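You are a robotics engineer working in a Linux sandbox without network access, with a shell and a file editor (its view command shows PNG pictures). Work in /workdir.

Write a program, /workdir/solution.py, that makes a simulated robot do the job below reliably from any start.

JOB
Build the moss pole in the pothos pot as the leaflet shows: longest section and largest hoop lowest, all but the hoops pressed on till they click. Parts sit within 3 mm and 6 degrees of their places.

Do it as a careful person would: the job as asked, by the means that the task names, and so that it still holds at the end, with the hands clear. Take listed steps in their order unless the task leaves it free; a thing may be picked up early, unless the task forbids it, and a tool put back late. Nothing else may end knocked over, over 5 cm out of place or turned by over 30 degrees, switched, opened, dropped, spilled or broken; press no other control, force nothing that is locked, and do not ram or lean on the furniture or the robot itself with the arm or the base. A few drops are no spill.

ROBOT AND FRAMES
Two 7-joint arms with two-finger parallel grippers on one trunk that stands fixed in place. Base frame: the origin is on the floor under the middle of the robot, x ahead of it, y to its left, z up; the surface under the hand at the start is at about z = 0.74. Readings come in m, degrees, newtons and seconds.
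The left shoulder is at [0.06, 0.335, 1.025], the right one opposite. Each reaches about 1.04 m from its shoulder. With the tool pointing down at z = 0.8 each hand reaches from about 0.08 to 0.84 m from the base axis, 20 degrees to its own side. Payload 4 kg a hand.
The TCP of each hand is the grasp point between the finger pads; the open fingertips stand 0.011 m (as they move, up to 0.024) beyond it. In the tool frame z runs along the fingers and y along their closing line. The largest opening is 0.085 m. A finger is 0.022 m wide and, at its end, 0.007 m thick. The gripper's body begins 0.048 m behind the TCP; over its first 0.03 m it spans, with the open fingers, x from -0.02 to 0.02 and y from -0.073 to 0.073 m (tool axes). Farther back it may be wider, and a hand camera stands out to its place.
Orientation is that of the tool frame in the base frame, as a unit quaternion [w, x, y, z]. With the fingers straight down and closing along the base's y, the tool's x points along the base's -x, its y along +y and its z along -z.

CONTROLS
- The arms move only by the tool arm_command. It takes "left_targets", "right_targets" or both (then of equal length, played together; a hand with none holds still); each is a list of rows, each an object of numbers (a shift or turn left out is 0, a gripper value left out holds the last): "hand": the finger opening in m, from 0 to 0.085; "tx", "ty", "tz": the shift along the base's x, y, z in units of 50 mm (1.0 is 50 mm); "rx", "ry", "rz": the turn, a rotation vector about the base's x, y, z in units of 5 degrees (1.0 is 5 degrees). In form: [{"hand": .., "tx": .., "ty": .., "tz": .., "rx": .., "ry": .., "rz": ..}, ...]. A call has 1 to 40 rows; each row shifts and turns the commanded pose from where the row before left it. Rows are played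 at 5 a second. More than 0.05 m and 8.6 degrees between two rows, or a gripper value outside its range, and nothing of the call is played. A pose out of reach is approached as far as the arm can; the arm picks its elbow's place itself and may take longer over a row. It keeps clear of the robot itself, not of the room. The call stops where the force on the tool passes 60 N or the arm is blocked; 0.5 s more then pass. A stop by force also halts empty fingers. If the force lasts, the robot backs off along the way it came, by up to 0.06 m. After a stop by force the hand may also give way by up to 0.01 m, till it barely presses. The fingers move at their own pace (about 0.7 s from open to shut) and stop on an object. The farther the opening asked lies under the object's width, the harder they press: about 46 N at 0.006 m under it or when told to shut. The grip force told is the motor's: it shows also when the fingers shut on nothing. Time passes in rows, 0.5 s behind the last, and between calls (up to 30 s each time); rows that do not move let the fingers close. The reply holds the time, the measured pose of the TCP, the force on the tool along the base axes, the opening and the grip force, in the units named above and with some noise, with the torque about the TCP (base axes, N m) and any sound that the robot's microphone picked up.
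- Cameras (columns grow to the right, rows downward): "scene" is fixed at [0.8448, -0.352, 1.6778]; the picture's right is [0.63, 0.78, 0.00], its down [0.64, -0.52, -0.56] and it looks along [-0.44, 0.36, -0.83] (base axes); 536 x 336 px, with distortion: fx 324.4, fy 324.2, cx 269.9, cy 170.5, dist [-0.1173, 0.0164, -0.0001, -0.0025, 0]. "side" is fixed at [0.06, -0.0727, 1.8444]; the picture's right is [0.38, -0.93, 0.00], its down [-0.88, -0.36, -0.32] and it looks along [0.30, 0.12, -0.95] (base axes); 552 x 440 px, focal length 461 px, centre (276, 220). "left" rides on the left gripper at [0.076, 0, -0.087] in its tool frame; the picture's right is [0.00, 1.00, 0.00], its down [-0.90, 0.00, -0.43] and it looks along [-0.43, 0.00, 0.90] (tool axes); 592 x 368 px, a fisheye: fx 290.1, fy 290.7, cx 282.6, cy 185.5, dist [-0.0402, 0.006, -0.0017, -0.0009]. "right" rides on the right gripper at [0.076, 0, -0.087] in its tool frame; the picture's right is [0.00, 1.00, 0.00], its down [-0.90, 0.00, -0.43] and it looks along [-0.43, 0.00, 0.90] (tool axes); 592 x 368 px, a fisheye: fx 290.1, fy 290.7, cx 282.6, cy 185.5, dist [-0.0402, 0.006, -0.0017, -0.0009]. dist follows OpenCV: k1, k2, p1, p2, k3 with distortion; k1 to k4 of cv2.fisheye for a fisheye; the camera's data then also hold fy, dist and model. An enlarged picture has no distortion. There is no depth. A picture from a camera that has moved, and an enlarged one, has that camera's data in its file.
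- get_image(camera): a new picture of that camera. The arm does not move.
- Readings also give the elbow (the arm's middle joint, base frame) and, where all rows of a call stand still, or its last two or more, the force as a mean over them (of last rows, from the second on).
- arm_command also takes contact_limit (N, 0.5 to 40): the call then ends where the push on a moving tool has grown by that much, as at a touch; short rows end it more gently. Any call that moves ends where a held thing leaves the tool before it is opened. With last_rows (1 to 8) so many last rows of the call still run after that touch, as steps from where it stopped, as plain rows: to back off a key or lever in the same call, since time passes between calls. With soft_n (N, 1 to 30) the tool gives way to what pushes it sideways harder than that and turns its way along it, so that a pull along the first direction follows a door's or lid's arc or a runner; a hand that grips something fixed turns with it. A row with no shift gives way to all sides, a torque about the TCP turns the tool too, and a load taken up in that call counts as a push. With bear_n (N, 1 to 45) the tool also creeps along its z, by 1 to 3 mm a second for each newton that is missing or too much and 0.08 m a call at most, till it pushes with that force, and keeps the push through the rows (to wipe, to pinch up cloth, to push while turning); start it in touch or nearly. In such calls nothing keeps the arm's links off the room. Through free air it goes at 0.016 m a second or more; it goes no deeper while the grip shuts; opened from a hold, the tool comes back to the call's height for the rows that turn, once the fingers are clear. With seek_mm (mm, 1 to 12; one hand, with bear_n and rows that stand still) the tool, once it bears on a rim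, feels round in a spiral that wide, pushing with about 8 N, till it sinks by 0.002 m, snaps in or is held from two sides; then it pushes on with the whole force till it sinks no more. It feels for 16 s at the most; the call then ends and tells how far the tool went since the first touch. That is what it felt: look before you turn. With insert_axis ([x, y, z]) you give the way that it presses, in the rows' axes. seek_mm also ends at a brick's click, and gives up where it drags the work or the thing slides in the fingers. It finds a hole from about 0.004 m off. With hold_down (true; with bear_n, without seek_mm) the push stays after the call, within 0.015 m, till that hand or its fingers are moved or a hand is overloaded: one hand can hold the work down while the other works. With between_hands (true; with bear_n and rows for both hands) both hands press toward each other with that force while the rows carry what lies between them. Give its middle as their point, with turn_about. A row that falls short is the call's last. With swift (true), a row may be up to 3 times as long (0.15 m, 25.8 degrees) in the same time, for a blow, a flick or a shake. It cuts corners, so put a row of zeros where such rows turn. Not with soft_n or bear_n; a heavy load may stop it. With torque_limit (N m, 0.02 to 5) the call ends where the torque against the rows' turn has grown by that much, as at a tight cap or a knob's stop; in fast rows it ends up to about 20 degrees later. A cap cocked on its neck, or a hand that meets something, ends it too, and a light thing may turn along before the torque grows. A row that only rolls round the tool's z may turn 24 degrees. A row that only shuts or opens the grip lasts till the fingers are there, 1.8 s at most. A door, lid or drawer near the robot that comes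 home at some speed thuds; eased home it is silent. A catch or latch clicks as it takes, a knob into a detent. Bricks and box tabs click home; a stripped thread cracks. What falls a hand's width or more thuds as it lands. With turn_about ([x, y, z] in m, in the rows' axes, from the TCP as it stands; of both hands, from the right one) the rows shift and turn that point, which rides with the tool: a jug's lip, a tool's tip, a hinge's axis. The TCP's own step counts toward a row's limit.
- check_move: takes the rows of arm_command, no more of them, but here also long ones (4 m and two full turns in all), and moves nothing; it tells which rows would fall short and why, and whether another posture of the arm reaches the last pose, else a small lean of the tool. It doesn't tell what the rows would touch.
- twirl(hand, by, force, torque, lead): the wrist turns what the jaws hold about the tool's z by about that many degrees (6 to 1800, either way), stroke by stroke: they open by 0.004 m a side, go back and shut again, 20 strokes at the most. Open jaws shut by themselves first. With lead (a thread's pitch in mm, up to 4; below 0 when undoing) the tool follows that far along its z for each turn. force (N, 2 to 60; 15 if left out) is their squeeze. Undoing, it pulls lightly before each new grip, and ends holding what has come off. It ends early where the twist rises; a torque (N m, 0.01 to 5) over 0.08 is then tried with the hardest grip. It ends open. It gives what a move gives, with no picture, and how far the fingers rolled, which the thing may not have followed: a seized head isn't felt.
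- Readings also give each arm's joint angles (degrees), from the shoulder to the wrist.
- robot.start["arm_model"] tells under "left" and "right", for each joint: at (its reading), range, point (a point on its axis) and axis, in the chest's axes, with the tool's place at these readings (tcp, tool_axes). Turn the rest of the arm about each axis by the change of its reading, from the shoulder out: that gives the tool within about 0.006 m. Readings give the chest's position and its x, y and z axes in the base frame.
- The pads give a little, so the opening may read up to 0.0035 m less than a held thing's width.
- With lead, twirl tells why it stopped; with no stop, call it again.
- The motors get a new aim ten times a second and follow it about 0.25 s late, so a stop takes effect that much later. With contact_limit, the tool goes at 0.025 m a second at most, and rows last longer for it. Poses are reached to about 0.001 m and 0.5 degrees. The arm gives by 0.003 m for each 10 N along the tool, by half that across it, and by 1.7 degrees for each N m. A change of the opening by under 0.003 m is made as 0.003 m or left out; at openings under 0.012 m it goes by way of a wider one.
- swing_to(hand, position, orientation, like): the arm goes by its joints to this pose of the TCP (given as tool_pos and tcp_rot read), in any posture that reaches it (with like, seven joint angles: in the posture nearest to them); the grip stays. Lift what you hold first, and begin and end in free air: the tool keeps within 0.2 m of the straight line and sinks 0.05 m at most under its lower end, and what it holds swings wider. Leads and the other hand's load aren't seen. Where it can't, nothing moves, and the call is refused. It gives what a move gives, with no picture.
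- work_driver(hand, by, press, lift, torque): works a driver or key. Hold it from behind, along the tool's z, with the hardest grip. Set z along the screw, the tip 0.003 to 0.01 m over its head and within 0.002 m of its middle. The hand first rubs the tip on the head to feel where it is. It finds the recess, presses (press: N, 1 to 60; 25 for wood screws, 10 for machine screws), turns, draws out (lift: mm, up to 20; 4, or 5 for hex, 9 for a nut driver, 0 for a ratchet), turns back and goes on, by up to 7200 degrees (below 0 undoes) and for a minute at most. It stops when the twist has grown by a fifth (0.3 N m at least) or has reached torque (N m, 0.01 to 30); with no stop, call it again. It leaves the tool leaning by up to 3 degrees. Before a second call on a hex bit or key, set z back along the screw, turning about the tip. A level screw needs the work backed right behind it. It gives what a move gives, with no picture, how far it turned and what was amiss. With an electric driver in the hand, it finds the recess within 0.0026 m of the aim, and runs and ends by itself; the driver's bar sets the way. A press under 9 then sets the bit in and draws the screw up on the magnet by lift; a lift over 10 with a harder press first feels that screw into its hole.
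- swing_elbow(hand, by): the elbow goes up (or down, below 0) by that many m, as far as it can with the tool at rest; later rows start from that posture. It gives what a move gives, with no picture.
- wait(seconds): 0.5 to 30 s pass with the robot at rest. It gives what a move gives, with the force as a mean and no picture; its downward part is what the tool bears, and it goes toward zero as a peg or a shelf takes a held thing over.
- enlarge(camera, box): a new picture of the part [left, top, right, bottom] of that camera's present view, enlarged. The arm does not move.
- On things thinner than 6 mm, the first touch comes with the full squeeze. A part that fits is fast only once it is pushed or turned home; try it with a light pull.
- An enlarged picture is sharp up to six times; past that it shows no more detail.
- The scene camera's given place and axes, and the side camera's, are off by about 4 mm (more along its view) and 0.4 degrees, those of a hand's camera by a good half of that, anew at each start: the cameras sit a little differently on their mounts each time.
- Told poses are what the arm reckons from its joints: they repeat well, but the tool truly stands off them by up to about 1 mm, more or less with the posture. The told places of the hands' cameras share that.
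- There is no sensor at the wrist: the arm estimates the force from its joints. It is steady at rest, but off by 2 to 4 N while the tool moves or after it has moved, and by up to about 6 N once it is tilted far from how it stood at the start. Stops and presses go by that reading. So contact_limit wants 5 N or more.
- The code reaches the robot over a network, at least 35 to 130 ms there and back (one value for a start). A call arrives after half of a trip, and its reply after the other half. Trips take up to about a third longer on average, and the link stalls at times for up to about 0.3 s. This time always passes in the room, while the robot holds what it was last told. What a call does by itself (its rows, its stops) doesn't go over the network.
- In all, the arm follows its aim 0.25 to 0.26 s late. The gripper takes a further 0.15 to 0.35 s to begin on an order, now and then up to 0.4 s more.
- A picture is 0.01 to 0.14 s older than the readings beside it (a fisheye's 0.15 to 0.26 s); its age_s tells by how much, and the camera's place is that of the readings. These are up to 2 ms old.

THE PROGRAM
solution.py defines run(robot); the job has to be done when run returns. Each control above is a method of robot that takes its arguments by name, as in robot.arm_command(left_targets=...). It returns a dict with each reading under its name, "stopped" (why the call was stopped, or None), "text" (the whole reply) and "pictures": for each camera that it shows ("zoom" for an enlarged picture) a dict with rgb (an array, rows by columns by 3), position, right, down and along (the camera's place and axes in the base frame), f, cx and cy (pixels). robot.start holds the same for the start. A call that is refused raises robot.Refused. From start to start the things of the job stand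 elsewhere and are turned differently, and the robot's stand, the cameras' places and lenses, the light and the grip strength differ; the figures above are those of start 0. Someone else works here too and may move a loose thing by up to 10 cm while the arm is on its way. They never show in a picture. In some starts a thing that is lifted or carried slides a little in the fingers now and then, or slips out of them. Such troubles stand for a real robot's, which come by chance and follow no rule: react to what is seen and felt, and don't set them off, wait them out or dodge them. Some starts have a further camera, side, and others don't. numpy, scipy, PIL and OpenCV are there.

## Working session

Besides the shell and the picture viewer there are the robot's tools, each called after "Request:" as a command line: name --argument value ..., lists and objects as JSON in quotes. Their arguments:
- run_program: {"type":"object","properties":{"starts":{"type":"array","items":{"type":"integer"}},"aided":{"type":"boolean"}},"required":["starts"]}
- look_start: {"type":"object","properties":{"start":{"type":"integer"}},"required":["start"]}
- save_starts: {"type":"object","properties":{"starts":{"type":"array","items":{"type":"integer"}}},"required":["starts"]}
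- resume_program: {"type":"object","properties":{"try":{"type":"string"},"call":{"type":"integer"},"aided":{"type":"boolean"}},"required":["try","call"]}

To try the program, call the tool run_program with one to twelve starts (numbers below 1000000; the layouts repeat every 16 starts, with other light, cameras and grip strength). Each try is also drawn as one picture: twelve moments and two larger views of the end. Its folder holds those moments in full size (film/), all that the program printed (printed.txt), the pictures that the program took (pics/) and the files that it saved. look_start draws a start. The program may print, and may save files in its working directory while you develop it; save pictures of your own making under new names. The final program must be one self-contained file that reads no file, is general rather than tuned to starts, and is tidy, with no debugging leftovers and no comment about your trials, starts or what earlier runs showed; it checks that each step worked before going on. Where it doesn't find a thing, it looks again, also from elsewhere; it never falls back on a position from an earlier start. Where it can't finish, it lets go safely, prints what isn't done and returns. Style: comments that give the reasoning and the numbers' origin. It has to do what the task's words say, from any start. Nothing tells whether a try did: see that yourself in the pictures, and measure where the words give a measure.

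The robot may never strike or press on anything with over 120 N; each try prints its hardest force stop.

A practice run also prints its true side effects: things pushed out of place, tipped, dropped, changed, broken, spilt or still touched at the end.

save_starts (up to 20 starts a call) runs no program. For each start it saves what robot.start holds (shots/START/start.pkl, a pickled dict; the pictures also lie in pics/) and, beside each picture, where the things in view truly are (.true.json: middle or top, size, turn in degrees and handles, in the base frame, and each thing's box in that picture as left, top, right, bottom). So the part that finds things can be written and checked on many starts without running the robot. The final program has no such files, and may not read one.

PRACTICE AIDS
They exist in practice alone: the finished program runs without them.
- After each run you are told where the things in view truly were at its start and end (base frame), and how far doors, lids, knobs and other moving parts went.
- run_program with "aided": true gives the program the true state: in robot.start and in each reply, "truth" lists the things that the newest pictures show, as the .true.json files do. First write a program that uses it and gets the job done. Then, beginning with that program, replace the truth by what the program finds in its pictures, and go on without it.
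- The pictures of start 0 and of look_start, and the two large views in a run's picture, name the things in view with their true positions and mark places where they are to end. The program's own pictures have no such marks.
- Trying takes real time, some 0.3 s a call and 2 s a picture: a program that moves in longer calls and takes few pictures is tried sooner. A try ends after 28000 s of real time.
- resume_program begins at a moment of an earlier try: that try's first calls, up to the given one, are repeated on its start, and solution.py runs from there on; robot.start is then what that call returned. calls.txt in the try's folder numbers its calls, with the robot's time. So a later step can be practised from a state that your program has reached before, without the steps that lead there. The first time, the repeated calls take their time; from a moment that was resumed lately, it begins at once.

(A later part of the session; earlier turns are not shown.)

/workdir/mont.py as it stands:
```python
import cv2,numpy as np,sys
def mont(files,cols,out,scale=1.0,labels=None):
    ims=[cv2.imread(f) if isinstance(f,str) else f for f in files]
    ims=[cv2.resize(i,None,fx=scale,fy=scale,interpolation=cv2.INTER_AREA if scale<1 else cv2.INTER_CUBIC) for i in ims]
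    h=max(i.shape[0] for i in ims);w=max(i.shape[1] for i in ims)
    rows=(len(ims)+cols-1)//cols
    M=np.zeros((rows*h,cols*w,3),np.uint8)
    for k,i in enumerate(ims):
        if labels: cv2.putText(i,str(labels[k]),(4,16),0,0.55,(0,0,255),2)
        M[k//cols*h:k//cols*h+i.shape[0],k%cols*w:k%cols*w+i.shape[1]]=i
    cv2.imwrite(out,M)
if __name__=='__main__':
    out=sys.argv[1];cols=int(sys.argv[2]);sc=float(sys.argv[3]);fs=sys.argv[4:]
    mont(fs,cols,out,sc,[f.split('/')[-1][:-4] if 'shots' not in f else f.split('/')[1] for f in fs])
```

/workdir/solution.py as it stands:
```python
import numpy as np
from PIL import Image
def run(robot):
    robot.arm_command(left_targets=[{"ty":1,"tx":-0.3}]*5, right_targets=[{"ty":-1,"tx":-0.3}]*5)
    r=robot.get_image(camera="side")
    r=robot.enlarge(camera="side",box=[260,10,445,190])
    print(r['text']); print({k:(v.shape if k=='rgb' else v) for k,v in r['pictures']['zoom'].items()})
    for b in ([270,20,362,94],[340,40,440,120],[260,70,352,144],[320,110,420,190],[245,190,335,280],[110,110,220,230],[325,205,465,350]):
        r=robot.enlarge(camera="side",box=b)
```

View /workdir/v/m1.png

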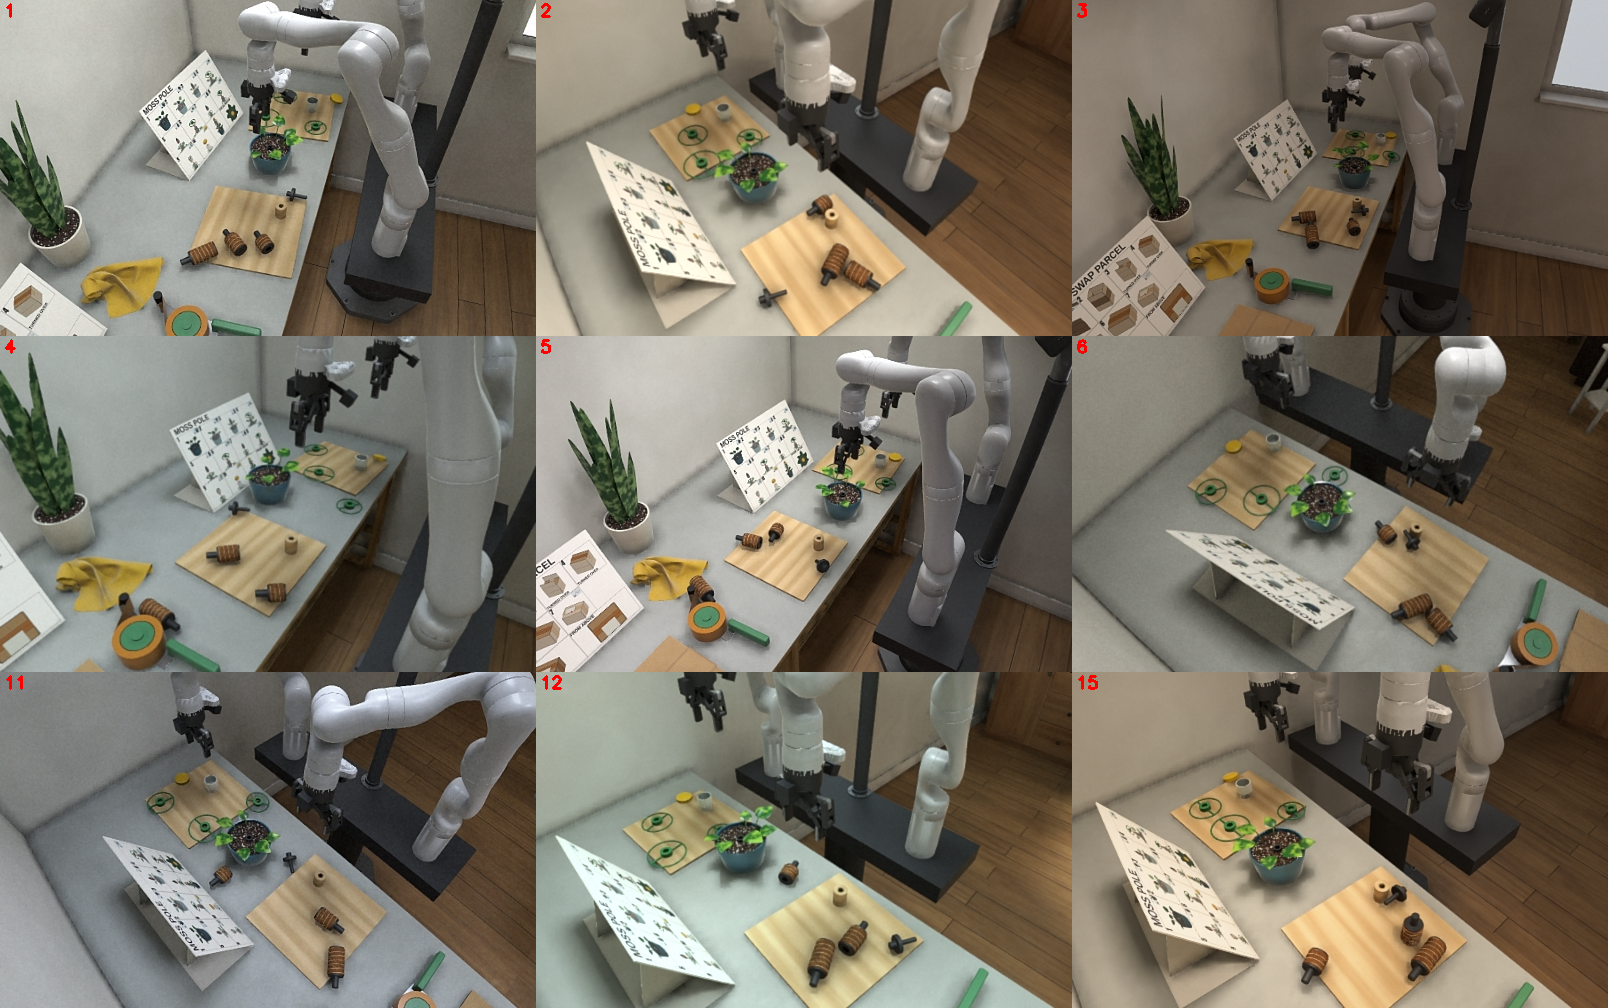

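View /workdir/v/m2.png

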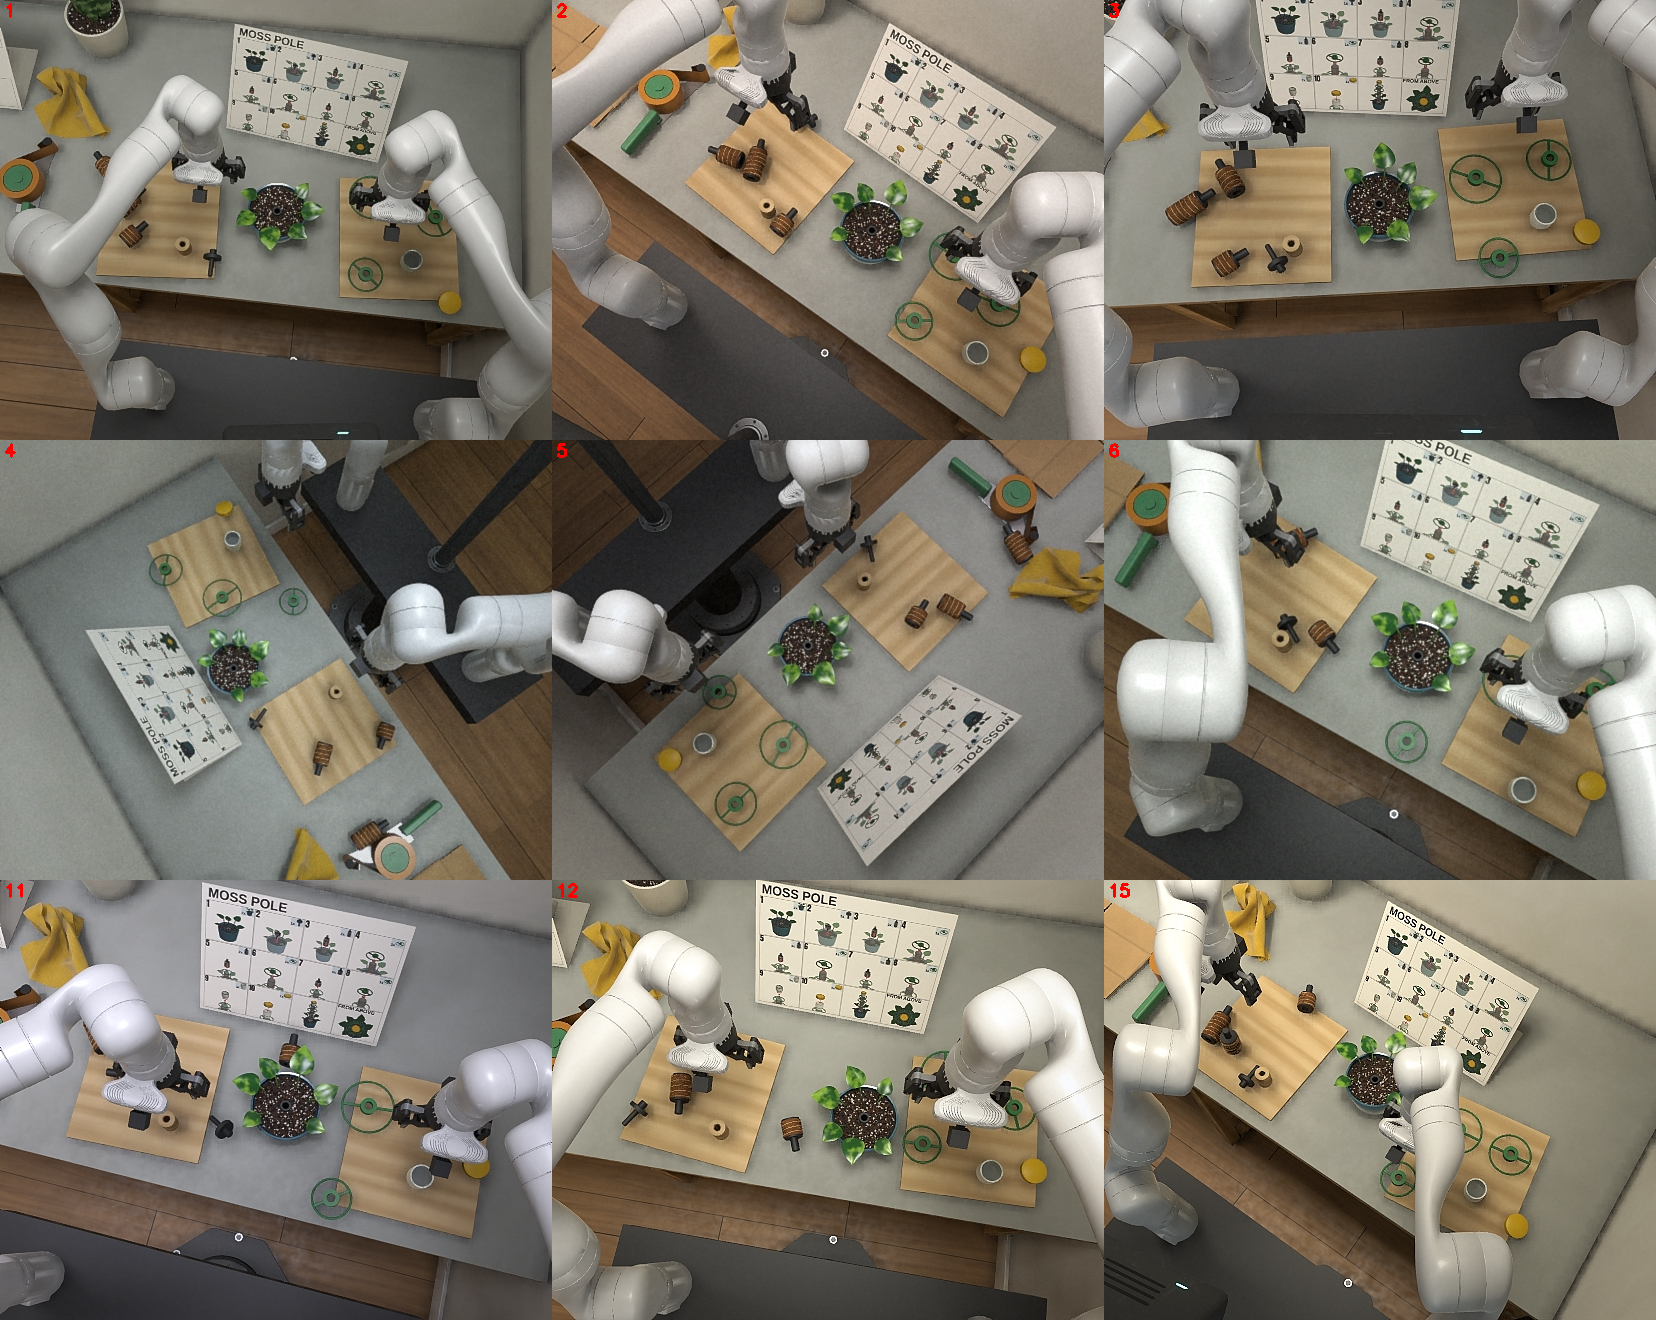

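Request:
run_program --starts '[0]' --aided true

```text
start 0: the program crashed; ended at 0 s after 1 calls; force stops 0; side effects: none; picture: runs/002_start0/film.png
truly, at the start (base frame, m): potted pothos middle [0.342, 0.034, 0.815], turned 5.0 degrees; large hoop middle [0.479, -0.208, 0.756], turned -93.0 degrees; medium hoop middle [0.472, -0.346, 0.756], turned -93.0 degrees; small hoop middle [0.319, -0.163, 0.756], turned -127.0 degrees; black stake middle [0.533, 0.449, 0.763], turned -15.0 degrees; long coir section middle [0.451, 0.391, 0.772], turned 144.0 degrees; medium coir section middle [0.385, 0.443, 0.772], turned 29.0 degrees; short coir section middle [0.367, 0.256, 0.772], turned -83.0 degrees; white drip cup middle [0.345, -0.34, 0.775], turned -119.0 degrees; yellow lid middle [0.236, -0.271, 0.754], turned 155.0 degrees; right pole parts board middle [0.406, -0.265, 0.744], turned -93.0 degrees; left pole parts board middle [0.378, 0.348, 0.768], turned -93.0 degrees; pole leaflet middle [0.721, -0.022, 0.873], turned -97.0 degrees
truly, at the end (base frame, m): potted pothos middle [0.342, 0.034, 0.815], turned 5.0 degrees; large hoop middle [0.479, -0.208, 0.756], turned -93.0 degrees; medium hoop middle [0.472, -0.346, 0.756], turned -93.0 degrees; small hoop middle [0.319, -0.163, 0.756], turned -127.0 degrees; black stake middle [0.533, 0.449, 0.763], turned -15.0 degrees; long coir section middle [0.451, 0.391, 0.772], turned 144.0 degrees; medium coir section middle [0.385, 0.443, 0.772], turned 29.0 degrees; short coir section middle [0.367, 0.256, 0.772], turned -83.0 degrees; white drip cup middle [0.345, -0.34, 0.775], turned -119.0 degrees; yellow lid middle [0.236, -0.271, 0.754], turned 155.0 degrees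; right pole parts board middle [0.406, -0.265, 0.744], turned -93.0 degrees; left pole parts board middle [0.378, 0.348, 0.768], turned -93.0 degrees; pole leaflet middle [0.721, -0.022, 0.873], turned -97.0 degrees
Traceback (most recent call last):
  File "solution.py", line 4, in run
    robot.arm_command(left_targets=[{"ty":1,"tx":-0.3}]*5, right_targets=[{"ty":-1,"tx":-0.3}]*5)
    ~~~~~~~~~~~~~~~~~^^^^^^^^^^^^^^^^^^^^^^^^^^^^^^^^^^^^^^^^^^^^^^^^^^^^^^^^^^^^^^^^^^^^^^^^^^^^
Refused: row 1 steps farther than a row can; nothing moved
```

```bash
cd /workdir; sed -i 's/"ty":1,/"ty":0.9,/; s/"ty":-1,/"ty":-0.9,/' solution.py; cat solution.py
```

```text
import numpy as np
from PIL import Image
def run(robot):
    robot.arm_command(left_targets=[{"ty":0.9,"tx":-0.3}]*5, right_targets=[{"ty":-0.9,"tx":-0.3}]*5)
    r=robot.get_image(camera="side")
    r=robot.enlarge(camera="side",box=[260,10,445,190])
    print(r['text']); print({k:(v.shape if k=='rgb' else v) for k,v in r['pictures']['zoom'].items()})
    for b in ([270,20,362,94],[340,40,440,120],[260,70,352,144],[320,110,420,190],[245,190,335,280],[110,110,220,230],[325,205,465,350]):
        r=robot.enlarge(camera="side",box=b)
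```

Request:
run_program --starts '[0]' --aided true

```text
start 0: the program ran to its end; ended at 4 s after 10 calls; force stops 0; side effects: none; picture: runs/003_start0/film.png
truly, at the start (base frame, m): potted pothos middle [0.342, 0.034, 0.815], turned 5.0 degrees; large hoop middle [0.479, -0.208, 0.756], turned -93.0 degrees; medium hoop middle [0.472, -0.346, 0.756], turned -93.0 degrees; small hoop middle [0.319, -0.163, 0.756], turned -127.0 degrees; black stake middle [0.533, 0.449, 0.763], turned -15.0 degrees; long coir section middle [0.451, 0.391, 0.772], turned 144.0 degrees; medium coir section middle [0.385, 0.443, 0.772], turned 29.0 degrees; short coir section middle [0.367, 0.256, 0.772], turned -83.0 degrees; white drip cup middle [0.345, -0.34, 0.775], turned -119.0 degrees; yellow lid middle [0.236, -0.271, 0.754], turned 155.0 degrees; right pole parts board middle [0.406, -0.265, 0.744], turned -93.0 degrees; left pole parts board middle [0.378, 0.348, 0.768], turned -93.0 degrees; pole leaflet middle [0.721, -0.022, 0.873], turned -97.0 degrees
truly, at the end (base frame, m): potted pothos middle [0.342, 0.034, 0.815], turned 5.0 degrees; large hoop middle [0.479, -0.208, 0.756], turned -93.0 degrees; medium hoop middle [0.472, -0.346, 0.756], turned -93.0 degrees; small hoop middle [0.319, -0.163, 0.756], turned -127.0 degrees; black stake middle [0.533, 0.449, 0.763], turned -15.0 degrees; long coir section middle [0.451, 0.391, 0.772], turned 144.0 degrees; medium coir section middle [0.385, 0.443, 0.772], turned 29.0 degrees; short coir section middle [0.367, 0.256, 0.772], turned -83.0 degrees; white drip cup middle [0.345, -0.34, 0.775], turned -119.0 degrees; yellow lid middle [0.236, -0.271, 0.754], turned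 155.0 degrees; left pole parts board middle [0.378, 0.348, 0.768], turned -93.0 degrees; right pole parts board middle [0.406, -0.265, 0.744], turned -93.0 degrees; green tape gun middle [0.396, 0.698, 0.769], turned 4.0 degrees
2.44 times; it has an f, cx and cy of its own
{'position': array([ 0.06  , -0.0727,  1.8444]), 'right': array([ 0.3764, -0.9265,  0.    ]), 'down': array([-0.8772, -0.3564, -0.3218]), 'along': array([ 0.2981,  0.1211, -0.9468]), 'f': 1126.5, 'cx': 89.0, 'cy': 513.3, 'age_s': 0.041, 'rgb': (440, 552, 3)}
```

```bash
cd /workdir; ls runs/003_start0 runs/003_start0/pics; cat runs/003_start0/calls.txt; python3 mont.py v/m1.png 3 1 runs/003_start0/pics/*zoom.png
```

```text
runs/003_start0:
calls.txt
film
film.png
pics
printed.txt
solution.py

runs/003_start0/pics:
000_left.json
000_left.png
000_right.json
000_right.png
000_scene.json
000_scene.png
000_side.json
000_side.png
002_side.json
002_side.png
003_zoom.json
003_zoom.png
004_zoom.json
004_zoom.png
005_zoom.json
005_zoom.png
006_zoom.json
006_zoom.png
007_zoom.json
007_zoom.png
008_zoom.json
008_zoom.png
009_zoom.json
009_zoom.png
010_zoom.json
010_zoom.png
1 3.5 s arm_command
2 3.5 s get_image
3 3.6 s enlarge
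4 3.7 s enlarge
5 3.7 s enlarge
6 3.8 s enlarge
7 3.8 s enlarge
8 3.9 s enlarge
9 4.0 s enlarge
10 4.0 s enlarge
```

View /workdir/v/m1.png

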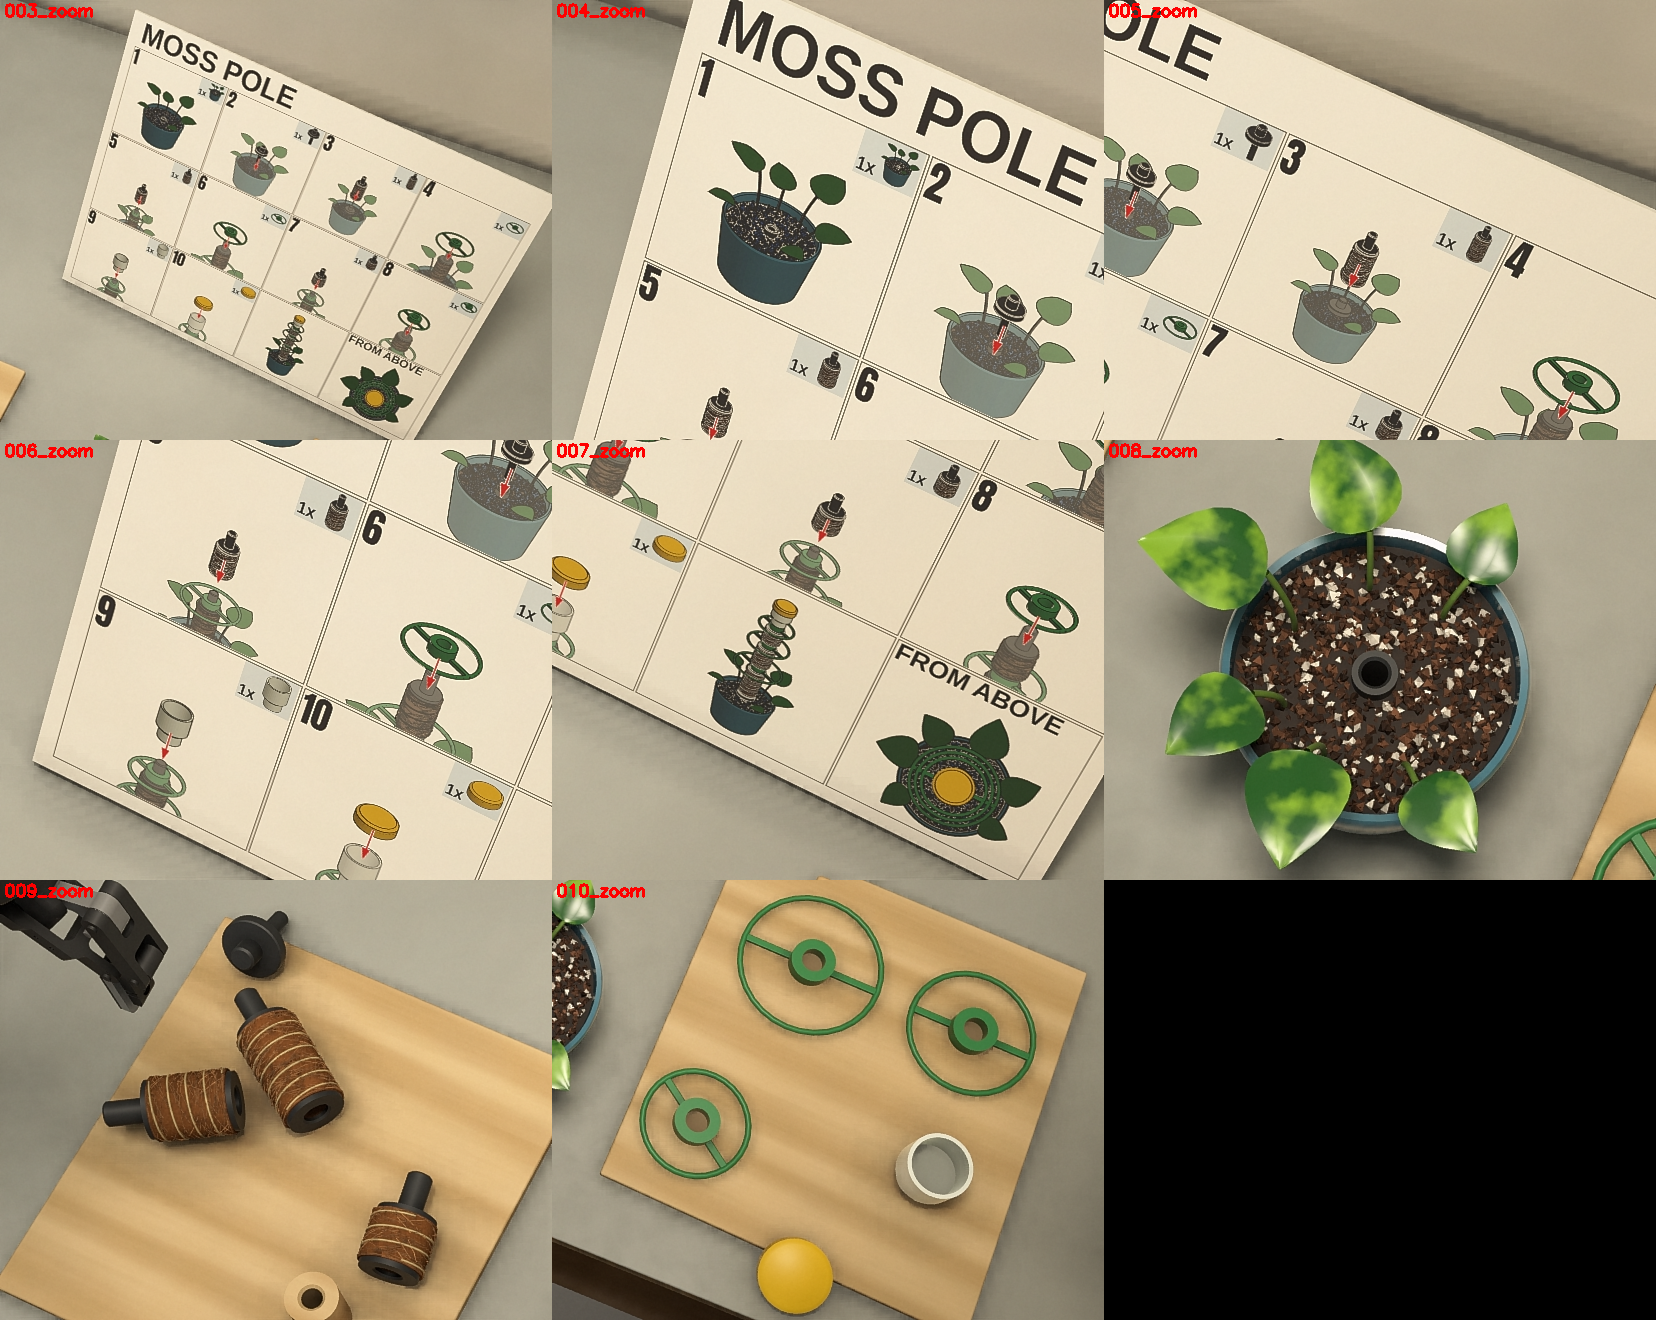

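View /workdir/runs/003_start0/film.png

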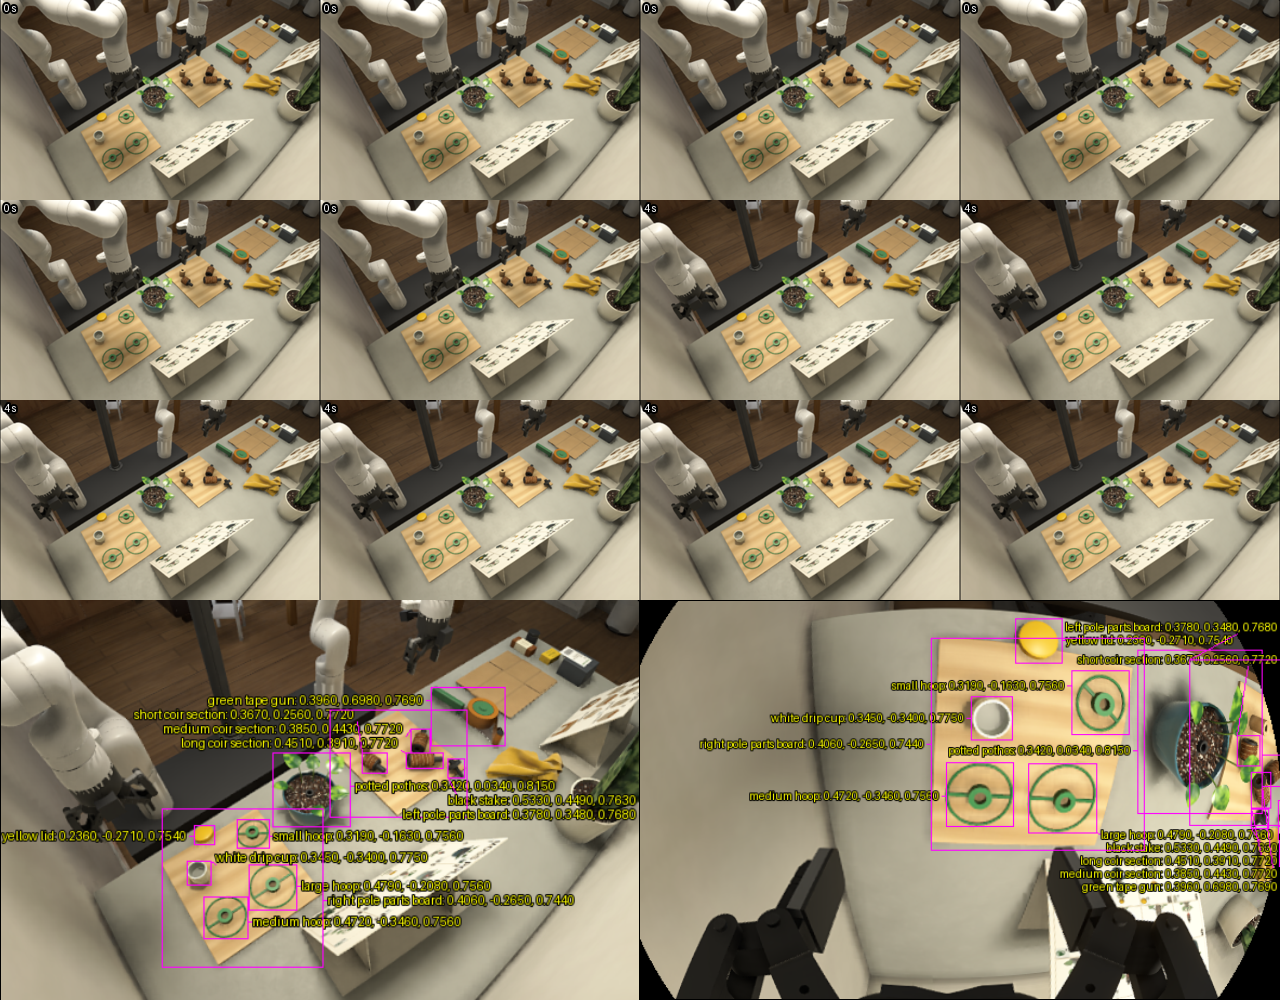

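```bash
cd /workdir; cat > base.py <<'E'
import numpy as np, cv2, pickle
from scipy.spatial.transform import Rotation as Rot
def pose(r,h):
    q=r[h+'_tcp_rot']; return np.array(r[h+'_tool_pos'],float), Rot.from_quat([q[1],q[2],q[3],q[0]]).as_matrix()
def frame(z,x):
    z=np.array(z,float);z/=np.linalg.norm(z);x=np.array(x,float);x-=z*(x@z);x/=np.linalg.norm(x)
    return np.column_stack([x,np.cross(z,x),z])
def down(deg): return frame([0,0,-1],[np.cos(np.radians(deg)),np.sin(np.radians(deg)),0])
def project(c,P):
    d=np.atleast_2d(P)-c['position']; x,y,z=d@c['right'],d@c['down'],d@c['along']
    if c.get('model')=='fisheye':
        r=np.hypot(x,y)+1e-12;t=np.arctan2(r,z);k=c['dist'];td=t*(1+k[0]*t**2+k[1]*t**4+k[2]*t**6+k[3]*t**8)
        return np.stack([c['f']*td*x/r+c['cx'],c['fy']*td*y/r+c['cy']],-1)
    return np.stack([c['f']*x/z+c['cx'],c.get('fy',c['f'])*y/z+c['cy']],-1)
CAMP=np.array([0.076,0,-0.087]);CAMR=np.array([[0,1,0],[-0.903,0,-0.43],[-0.43,0,0.903]])
class Bot:
    def __init__(s,robot): s.robot=robot;s.r=robot.start;s.log=[];s.c0=robot.start['pictures']
    def call(s,name,**k):
        r=getattr(s.robot,name)(**k)
        if 'left_tool_pos' in r: s.r=r
        s.log.append((name,k,r)); return r
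    def rows(s,h,p,R=None,grip=None,step=0.04,ang=7.):
        p0,R0=pose(s.r,h); R=R0 if R is None else R
        d=np.array(p)-p0; w=np.degrees(Rot.from_matrix(R@R0.T).as_rotvec())
        n=int(max(np.ceil(np.linalg.norm(d)/step),np.ceil(np.linalg.norm(w)/ang),1))
        row=dict(zip(('tx','ty','tz','rx','ry','rz'),map(float,list(d/n/0.05)+list(w/n/5))))
        if grip is not None: row['hand']=grip
        return [row]*n
    def move(s,h,p,R=None,grip=None,step=0.04,ang=7.,**k):
        rows=s.rows(h,p,R,grip,step,ang)
        for i in range(0,len(rows),40):
            r=s.call('arm_command',**{h+'_targets':rows[i:i+40]},**k)
            if r['stopped']: print('STOP',r['stopped']);break
        return r
    def grip(s,h,w): return s.call('arm_command',**{h+'_targets':[{'hand':w}]})
    def swing(s,h,p,R,**k):
        q=Rot.from_matrix(R).as_quat()
        return s.call('swing_to',hand=h,position=[float(v) for v in p],orientation=[float(q[i]) for i in(3,0,1,2)],**k)
    def cam(s,h):
        p,R=pose(s.r,h);c=dict(s.c0[h]);c['position']=p+R@CAMP
        c['right'],c['down'],c['along']=CAMR@R.T;return c
    def zoom(s,h,P,rad):
        c=s.cam(h);u,v=project(c,P)[0];k=c['f']*rad/np.linalg.norm(P-c['position']);H,W=s.c0[h]['rgb'].shape[:2]
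        b=[int(max(0,u-k*W/H)),int(max(0,v-k)),int(min(W,u+k*W/H)),int(min(H,v+k))]
        return s.call('enlarge',camera=h,box=b)['pictures']['zoom']
    def lookfrom(s,h,P,dirn,dist,xh):
        # camera looks along dirn at P from dist
        C=frame(dirn,xh); Ct=frame(CAMR[2],-CAMR[1]); R=C@Ct.T
        return np.array(P)-C[:,2]*dist-R@CAMP,R
    def save(s): pickle.dump((s.robot.start,s.log),open('log.pkl','wb'))
E
cat > exp1.py <<'E'
def run(robot):
    b=Bot(robot)
    try:
        T={t['name']:np.array(t['centre']) for t in robot.start['truth']['things']} if isinstance(robot.start['truth'],dict) else {t['name']:np.array(t['centre']) for t in robot.start['truth']}
        print(T)
        b.move('right',[0.35,-0.4,1.1])
        def shot(h,P,dirn,dist,rad,xh=[-1,0,0]):
            p,R=b.lookfrom(h,P,dirn,dist,xh); r=b.move(h,p,R); print(h,np.round(p,3),np.round(pose(r,h)[0]-p,4),r[h+'_joint angles'])
            z=b.zoom(h,np.array(P),rad)
        for n in ['long coir section','medium coir section','short coir section','black stake']:
            shot('left',T[n],[0,0,-1],0.25,0.06)
            shot('left',T[n],[0.6,0,-1],0.25,0.06)
        shot('left',[0.30,0.29,0.78],[0.6,0,-1],0.25,0.06)
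        b.call('get_image',camera='left')
        b.move('left',[0.35,0.4,1.1],down(180))
        for n in ['small hoop','white drip cup','yellow lid']:
            shot('right',T[n],[0,0,-1],0.25,0.05)
            shot('right',T[n],[0.2,0.9,-1],0.25,0.05)
        b.move('right',[0.35,-0.2,1.1],down(180))
        shot('right',[0.335,0.025,0.82],[0,0,-1],0.25,0.04)
        shot('right',[0.335,0.025,0.82],[0.2,0.9,-1],0.25,0.04)
        r=b.call('get_image',camera='right'); print(r['text'], r.keys())
    finally: b.save()
E
cat base.py exp1.py > solution.py
```

```text
(no output)
```

Request:
run_program --starts '[0]' --aided true

```text
start 0: the program ran to its end; ended at 42 s after 39 calls; force stops 0; side effects: none; picture: runs/004_start0/film.png
truly, at the start (base frame, m): potted pothos middle [0.342, 0.034, 0.815], turned 5.0 degrees; large hoop middle [0.479, -0.208, 0.756], turned -93.0 degrees; medium hoop middle [0.472, -0.346, 0.756], turned -93.0 degrees; small hoop middle [0.319, -0.163, 0.756], turned -127.0 degrees; black stake middle [0.533, 0.449, 0.763], turned -15.0 degrees; long coir section middle [0.451, 0.391, 0.772], turned 144.0 degrees; medium coir section middle [0.385, 0.443, 0.772], turned 29.0 degrees; short coir section middle [0.367, 0.256, 0.772], turned -83.0 degrees; white drip cup middle [0.345, -0.34, 0.775], turned -119.0 degrees; yellow lid middle [0.236, -0.271, 0.754], turned 155.0 degrees; right pole parts board middle [0.406, -0.265, 0.744], turned -93.0 degrees; left pole parts board middle [0.378, 0.348, 0.768], turned -93.0 degrees; pole leaflet middle [0.721, -0.022, 0.873], turned -97.0 degrees
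truly, at the end (base frame, m): potted pothos middle [0.342, 0.034, 0.815], turned 5.0 degrees; large hoop middle [0.479, -0.208, 0.756], turned -93.0 degrees; medium hoop middle [0.472, -0.346, 0.756], turned -93.0 degrees; small hoop middle [0.319, -0.163, 0.756], turned -127.0 degrees; black stake middle [0.533, 0.449, 0.763], turned -15.0 degrees; long coir section middle [0.451, 0.391, 0.772], turned 144.0 degrees; medium coir section middle [0.385, 0.443, 0.772], turned 29.0 degrees; short coir section middle [0.367, 0.256, 0.772], turned -83.0 degrees; white drip cup middle [0.345, -0.34, 0.775], turned -119.0 degrees; yellow lid middle [0.236, -0.271, 0.754], turned 155.0 degrees; right pole parts board middle [0.406, -0.265, 0.744], turned -93.0 degrees; left pole parts board middle [0.378, 0.348, 0.768], turned -93.0 degrees; pole leaflet middle [0.721, -0.022, 0.873], turned -97.0 degrees
0.34 ,  0.775]), 'yellow lid': array([ 0.236, -0.271,  0.754]), 'right pole parts board': array([ 0.406, -0.265,  0.744]), 'left pole parts board': array([0.378, 0.348, 0.768]), 'pole leaflet': array([ 0.721, -0.022,  0.873])}
left [0.482 0.391 0.911] [-0.0001 -0.0004 -0.0008] [-24.2, 46.9, -34.6, 75.3, 21.5, 90.8, 168.5]
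left [0.406 0.391 0.907] [0.0001 0.0004 0.0001] [-52.7, 21.8, -53.6, 119.5, 25.5, 44.4, 163.8]
left [0.416 0.443 0.911] [-0.0001 -0.0004  0.0005] [-39.0, 43.0, -44.3, 88.4, 26.6, 86.5, 168.4]
left [0.34  0.443 0.907] [-0.0003  0.0001  0.0002] [-83.0, 26.1, -77.2, 126.6, 35.2, 47.3, 164.0]
left [0.398 0.256 0.911] [0.0004 0.0014 0.0002] [-27.3, 50.3, -65.3, 93.2, 29.3, 86.3, 135.3]
left [0.322 0.256 0.907] [ 0.0004 -0.0016 -0.001 ] [-47.5, 22.4, -81.7, 131.2, 36.0, 46.6, 122.0]
left [0.564 0.449 0.902] [-0.      0.0004  0.0009] [-27.8, 64.7, -55.5, 48.7, 43.3, 109.1, 168.5]
left [0.488 0.449 0.898] [-0.0001 -0.0008  0.0006] [-58.5, 43.8, -69.4, 104.3, 48.8, 60.6, 151.6]
left [0.255 0.29  0.915] [-0.0003 -0.0004 -0.0015] [-82.4, 20.4, -111.6, 140.4, 30.5, 46.6, 129.3]
right [ 0.35  -0.163  0.895] [-0.0002  0.0003 -0.0012] [-13.0, 46.0, -57.8, 98.7, 21.3, 75.6, 128.5]
STOP stopped in row 5 (right hand): the arm was blocked (upper arm on something outside); the commanded pose is now the measured one
right [ 0.329 -0.258  0.861] [0.0084 0.0483 0.0165] [-38.4, 47.1, -65.0, 112.7, 17.7, 59.1, 150.5]
right [ 0.376 -0.34   0.914] [-0.     -0.0003  0.0012] [-36.2, 42.4, -57.0, 98.5, 25.7, 83.4, 150.4]
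STOP stopped in row 3 (right hand): the arm was blocked (upper arm on something outside); the commanded pose is now the measured one
right [ 0.355 -0.435  0.88 ] [0.0173 0.0783 0.0272] [-42.6, 42.1, -56.2, 100.1, 22.8, 79.6, 159.6]
right [ 0.267 -0.271  0.893] [-0.0009 -0.0001  0.0001] [-31.6, 33.7, -58.5, 119.5, 18.3, 66.9, 141.0]
STOP stopped in row 4 (right hand): the arm was blocked (upper arm on something outside); the commanded pose is now the measured one
right [ 0.246 -0.366  0.859] [0.0135 0.0622 0.022 ] [-51.2, 35.3, -61.6, 124.3, 15.9, 60.1, 161.3]
right [0.366 0.025 0.959] [-0.0003  0.0006 -0.0007] [13.8, 51.7, -56.9, 69.0, 18.8, 90.5, 115.5]
STOP stopped in row 7 (right hand): the arm was blocked (upper arm on something outside); the commanded pose is now the measured one
right [ 0.345 -0.07   0.925] [-0.0007  0.0022 -0.0001] [-35.3, 56.7, -78.7, 114.3, 16.8, 43.3, 144.0]
taken dict_keys(['stopped', 'text', 'taken', 'truth', 'pictures'])
```

```bash
cd /workdir; ls runs/004_start0; python3 mont.py v/m1.png 3 1 $(ls runs/004_start0/pics/*zoom.png | head -9); python3 mont.py v/m2.png 3 1 $(ls runs/004_start0/pics/*zoom.png | tail -8); python3 - <<'E'
import pickle,numpy as np
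st,log=pickle.load(open('runs/004_start0/log.pkl','rb'))
for n,k,r in log[:6]:
    print(n,k if n!='arm_command' else '',[a for a in r])
    for c,v in r['pictures'].items(): print(c,{a:(b if a!='rgb' else b.shape) for a,b in v.items()})
print(log[0][2]['text'][:1500])
for n,k,r in log:
    if r['stopped']: print(r['right_elbow'],r['right_force'])
E
```

```text
calls.txt
film
film.png
log.pkl
pics
printed.txt
solution.py
arm_command  ['stopped', 'text', 't', 'left_tool_pos', 'left_tcp_rot', 'left_force', 'left_ft_torque', 'left_width', 'left_gripper_force', 'left_joint angles', 'left_elbow', 'right_tool_pos', 'right_tcp_rot', 'right_force', 'right_ft_torque', 'right_width', 'right_gripper_force', 'right_joint angles', 'right_elbow', "right joints allow a turn about the tool's z of", 'chest position', 'chest axes', 'truth', 'pictures']
arm_command  ['stopped', 'text', 't', 'left_tool_pos', 'left_tcp_rot', 'left_force', 'left_ft_torque', 'left_width', 'left_gripper_force', 'left_joint angles', 'left_elbow', 'right_tool_pos', 'right_tcp_rot', 'right_force', 'right_ft_torque', 'right_width', 'right_gripper_force', 'right_joint angles', 'right_elbow', "left joints allow a turn about the tool's z of", 'chest position', 'chest axes', 'truth', 'pictures']
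enlarge {'camera': 'left', 'box': [171, 116, 395, 255]} ['stopped', 'text', '2.44 times; it has an f, cx and cy of its own', 'truth', 'pictures']
zoom {'position': array([0.4509, 0.3902, 1.0207]), 'right': array([ 0.0036,  1.    , -0.0019]), 'down': array([ 1.    , -0.0036, -0.001 ]), 'along': array([-0.001 , -0.0019, -1.    ]), 'f': 706.7, 'cx': 294.7, 'cy': 295.8, 'age_s': 0.197, 'rgb': (592, 592, 3)}
arm_command  ['stopped', 'text', 't', 'left_tool_pos', 'left_tcp_rot', 'left_force', 'left_ft_torque', 'left_width', 'left_gripper_force', 'left_joint angles', 'left_elbow', 'right_tool_pos', 'right_tcp_rot', 'right_force', 'right_ft_torque', 'right_width', 'right_gripper_force', 'right_joint angles', 'right_elbow', "left joints allow a turn about the tool's z of", 'chest position', 'chest axes', 'truth', 'pictures']
enlarge {'camera': 'left', 'box': [169, 116, 392, 255]} ['stopped', 'text', '2.45 times; it has an f, cx and cy of its own', 'truth', 'pictures']
zoom {'position': array([0.3226, 0.3899, 0.9865]), 'right': array([-0.0024,  1.    ,  0.0053]), 'down': array([ 8.588e-01, -7.000e-04,  5.123e-01]), 'along': array([ 0.5123,  0.0057, -0.8588]), 'f': 710.2, 'cx': 302.1, 'cy': 295.8, 'age_s': 0.205, 'rgb': (592, 592, 3)}
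arm_command  ['stopped', 'text', 't', 'left_tool_pos', 'left_tcp_rot', 'left_force', 'left_ft_torque', 'left_width', 'left_gripper_force', 'left_joint angles', 'left_elbow', 'right_tool_pos', 'right_tcp_rot', 'right_force', 'right_ft_torque', 'right_width', 'right_gripper_force', 'right_joint angles', 'right_elbow', "left joints allow a turn about the tool's z of", 'chest position', 'chest axes', 'truth', 'pictures']
t: 3.2
left_tool_pos: [0.4252, 0.176, 1.0639]
left_tcp_rot: [0.0, -0.001, 1.0, -0.001]
left_force: [-0.5, 0.3, 0.3]
left_ft_torque: [0.14, -0.22, -0.11]
left_width: 0.085
left_gripper_force: 0.0
left_joint angles: [1.4, 14.1, -27.5, 88.7, 6.5, 78.8, 150.4]
left_elbow: [0.16, 0.3338, 1.4339]
right_tool_pos: [0.3498, -0.3998, 1.1002]
right_tcp_rot: [0.002, 0.0, 1.0, 0.002]
right_force: [-1.3, -0.2, -0.6]
right_ft_torque: [0.2, -0.18, -0.05]
right_width: 0.085
right_gripper_force: 0.0
right_joint angles: [-93.3, 18.5, -100.6, 97.0, 18.0, 86.5, 171.1]
right_elbow: [0.0401, -0.456, 1.426]
right joints allow a turn about the tool's z of: [360.0, -50.0]
chest position: [-0.0, 0.0001, 1.0247]
chest axes: [[1.0, 0.0, 0.0], [0.0, 1.0, 0.0], [0.0, 0.0, 1.0]]
[0.293, -0.526, 1.3161] [-1.0, -4.0, 0.7]
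[0.2589, -0.525, 1.3402] [-1.3, -1.6, 0.1]
[0.2032, -0.5209, 1.3721] [-0.6, -3.1, -0.6]
[0.3381, -0.54, 1.2608] [0.8, 0.1, 1.0]
```

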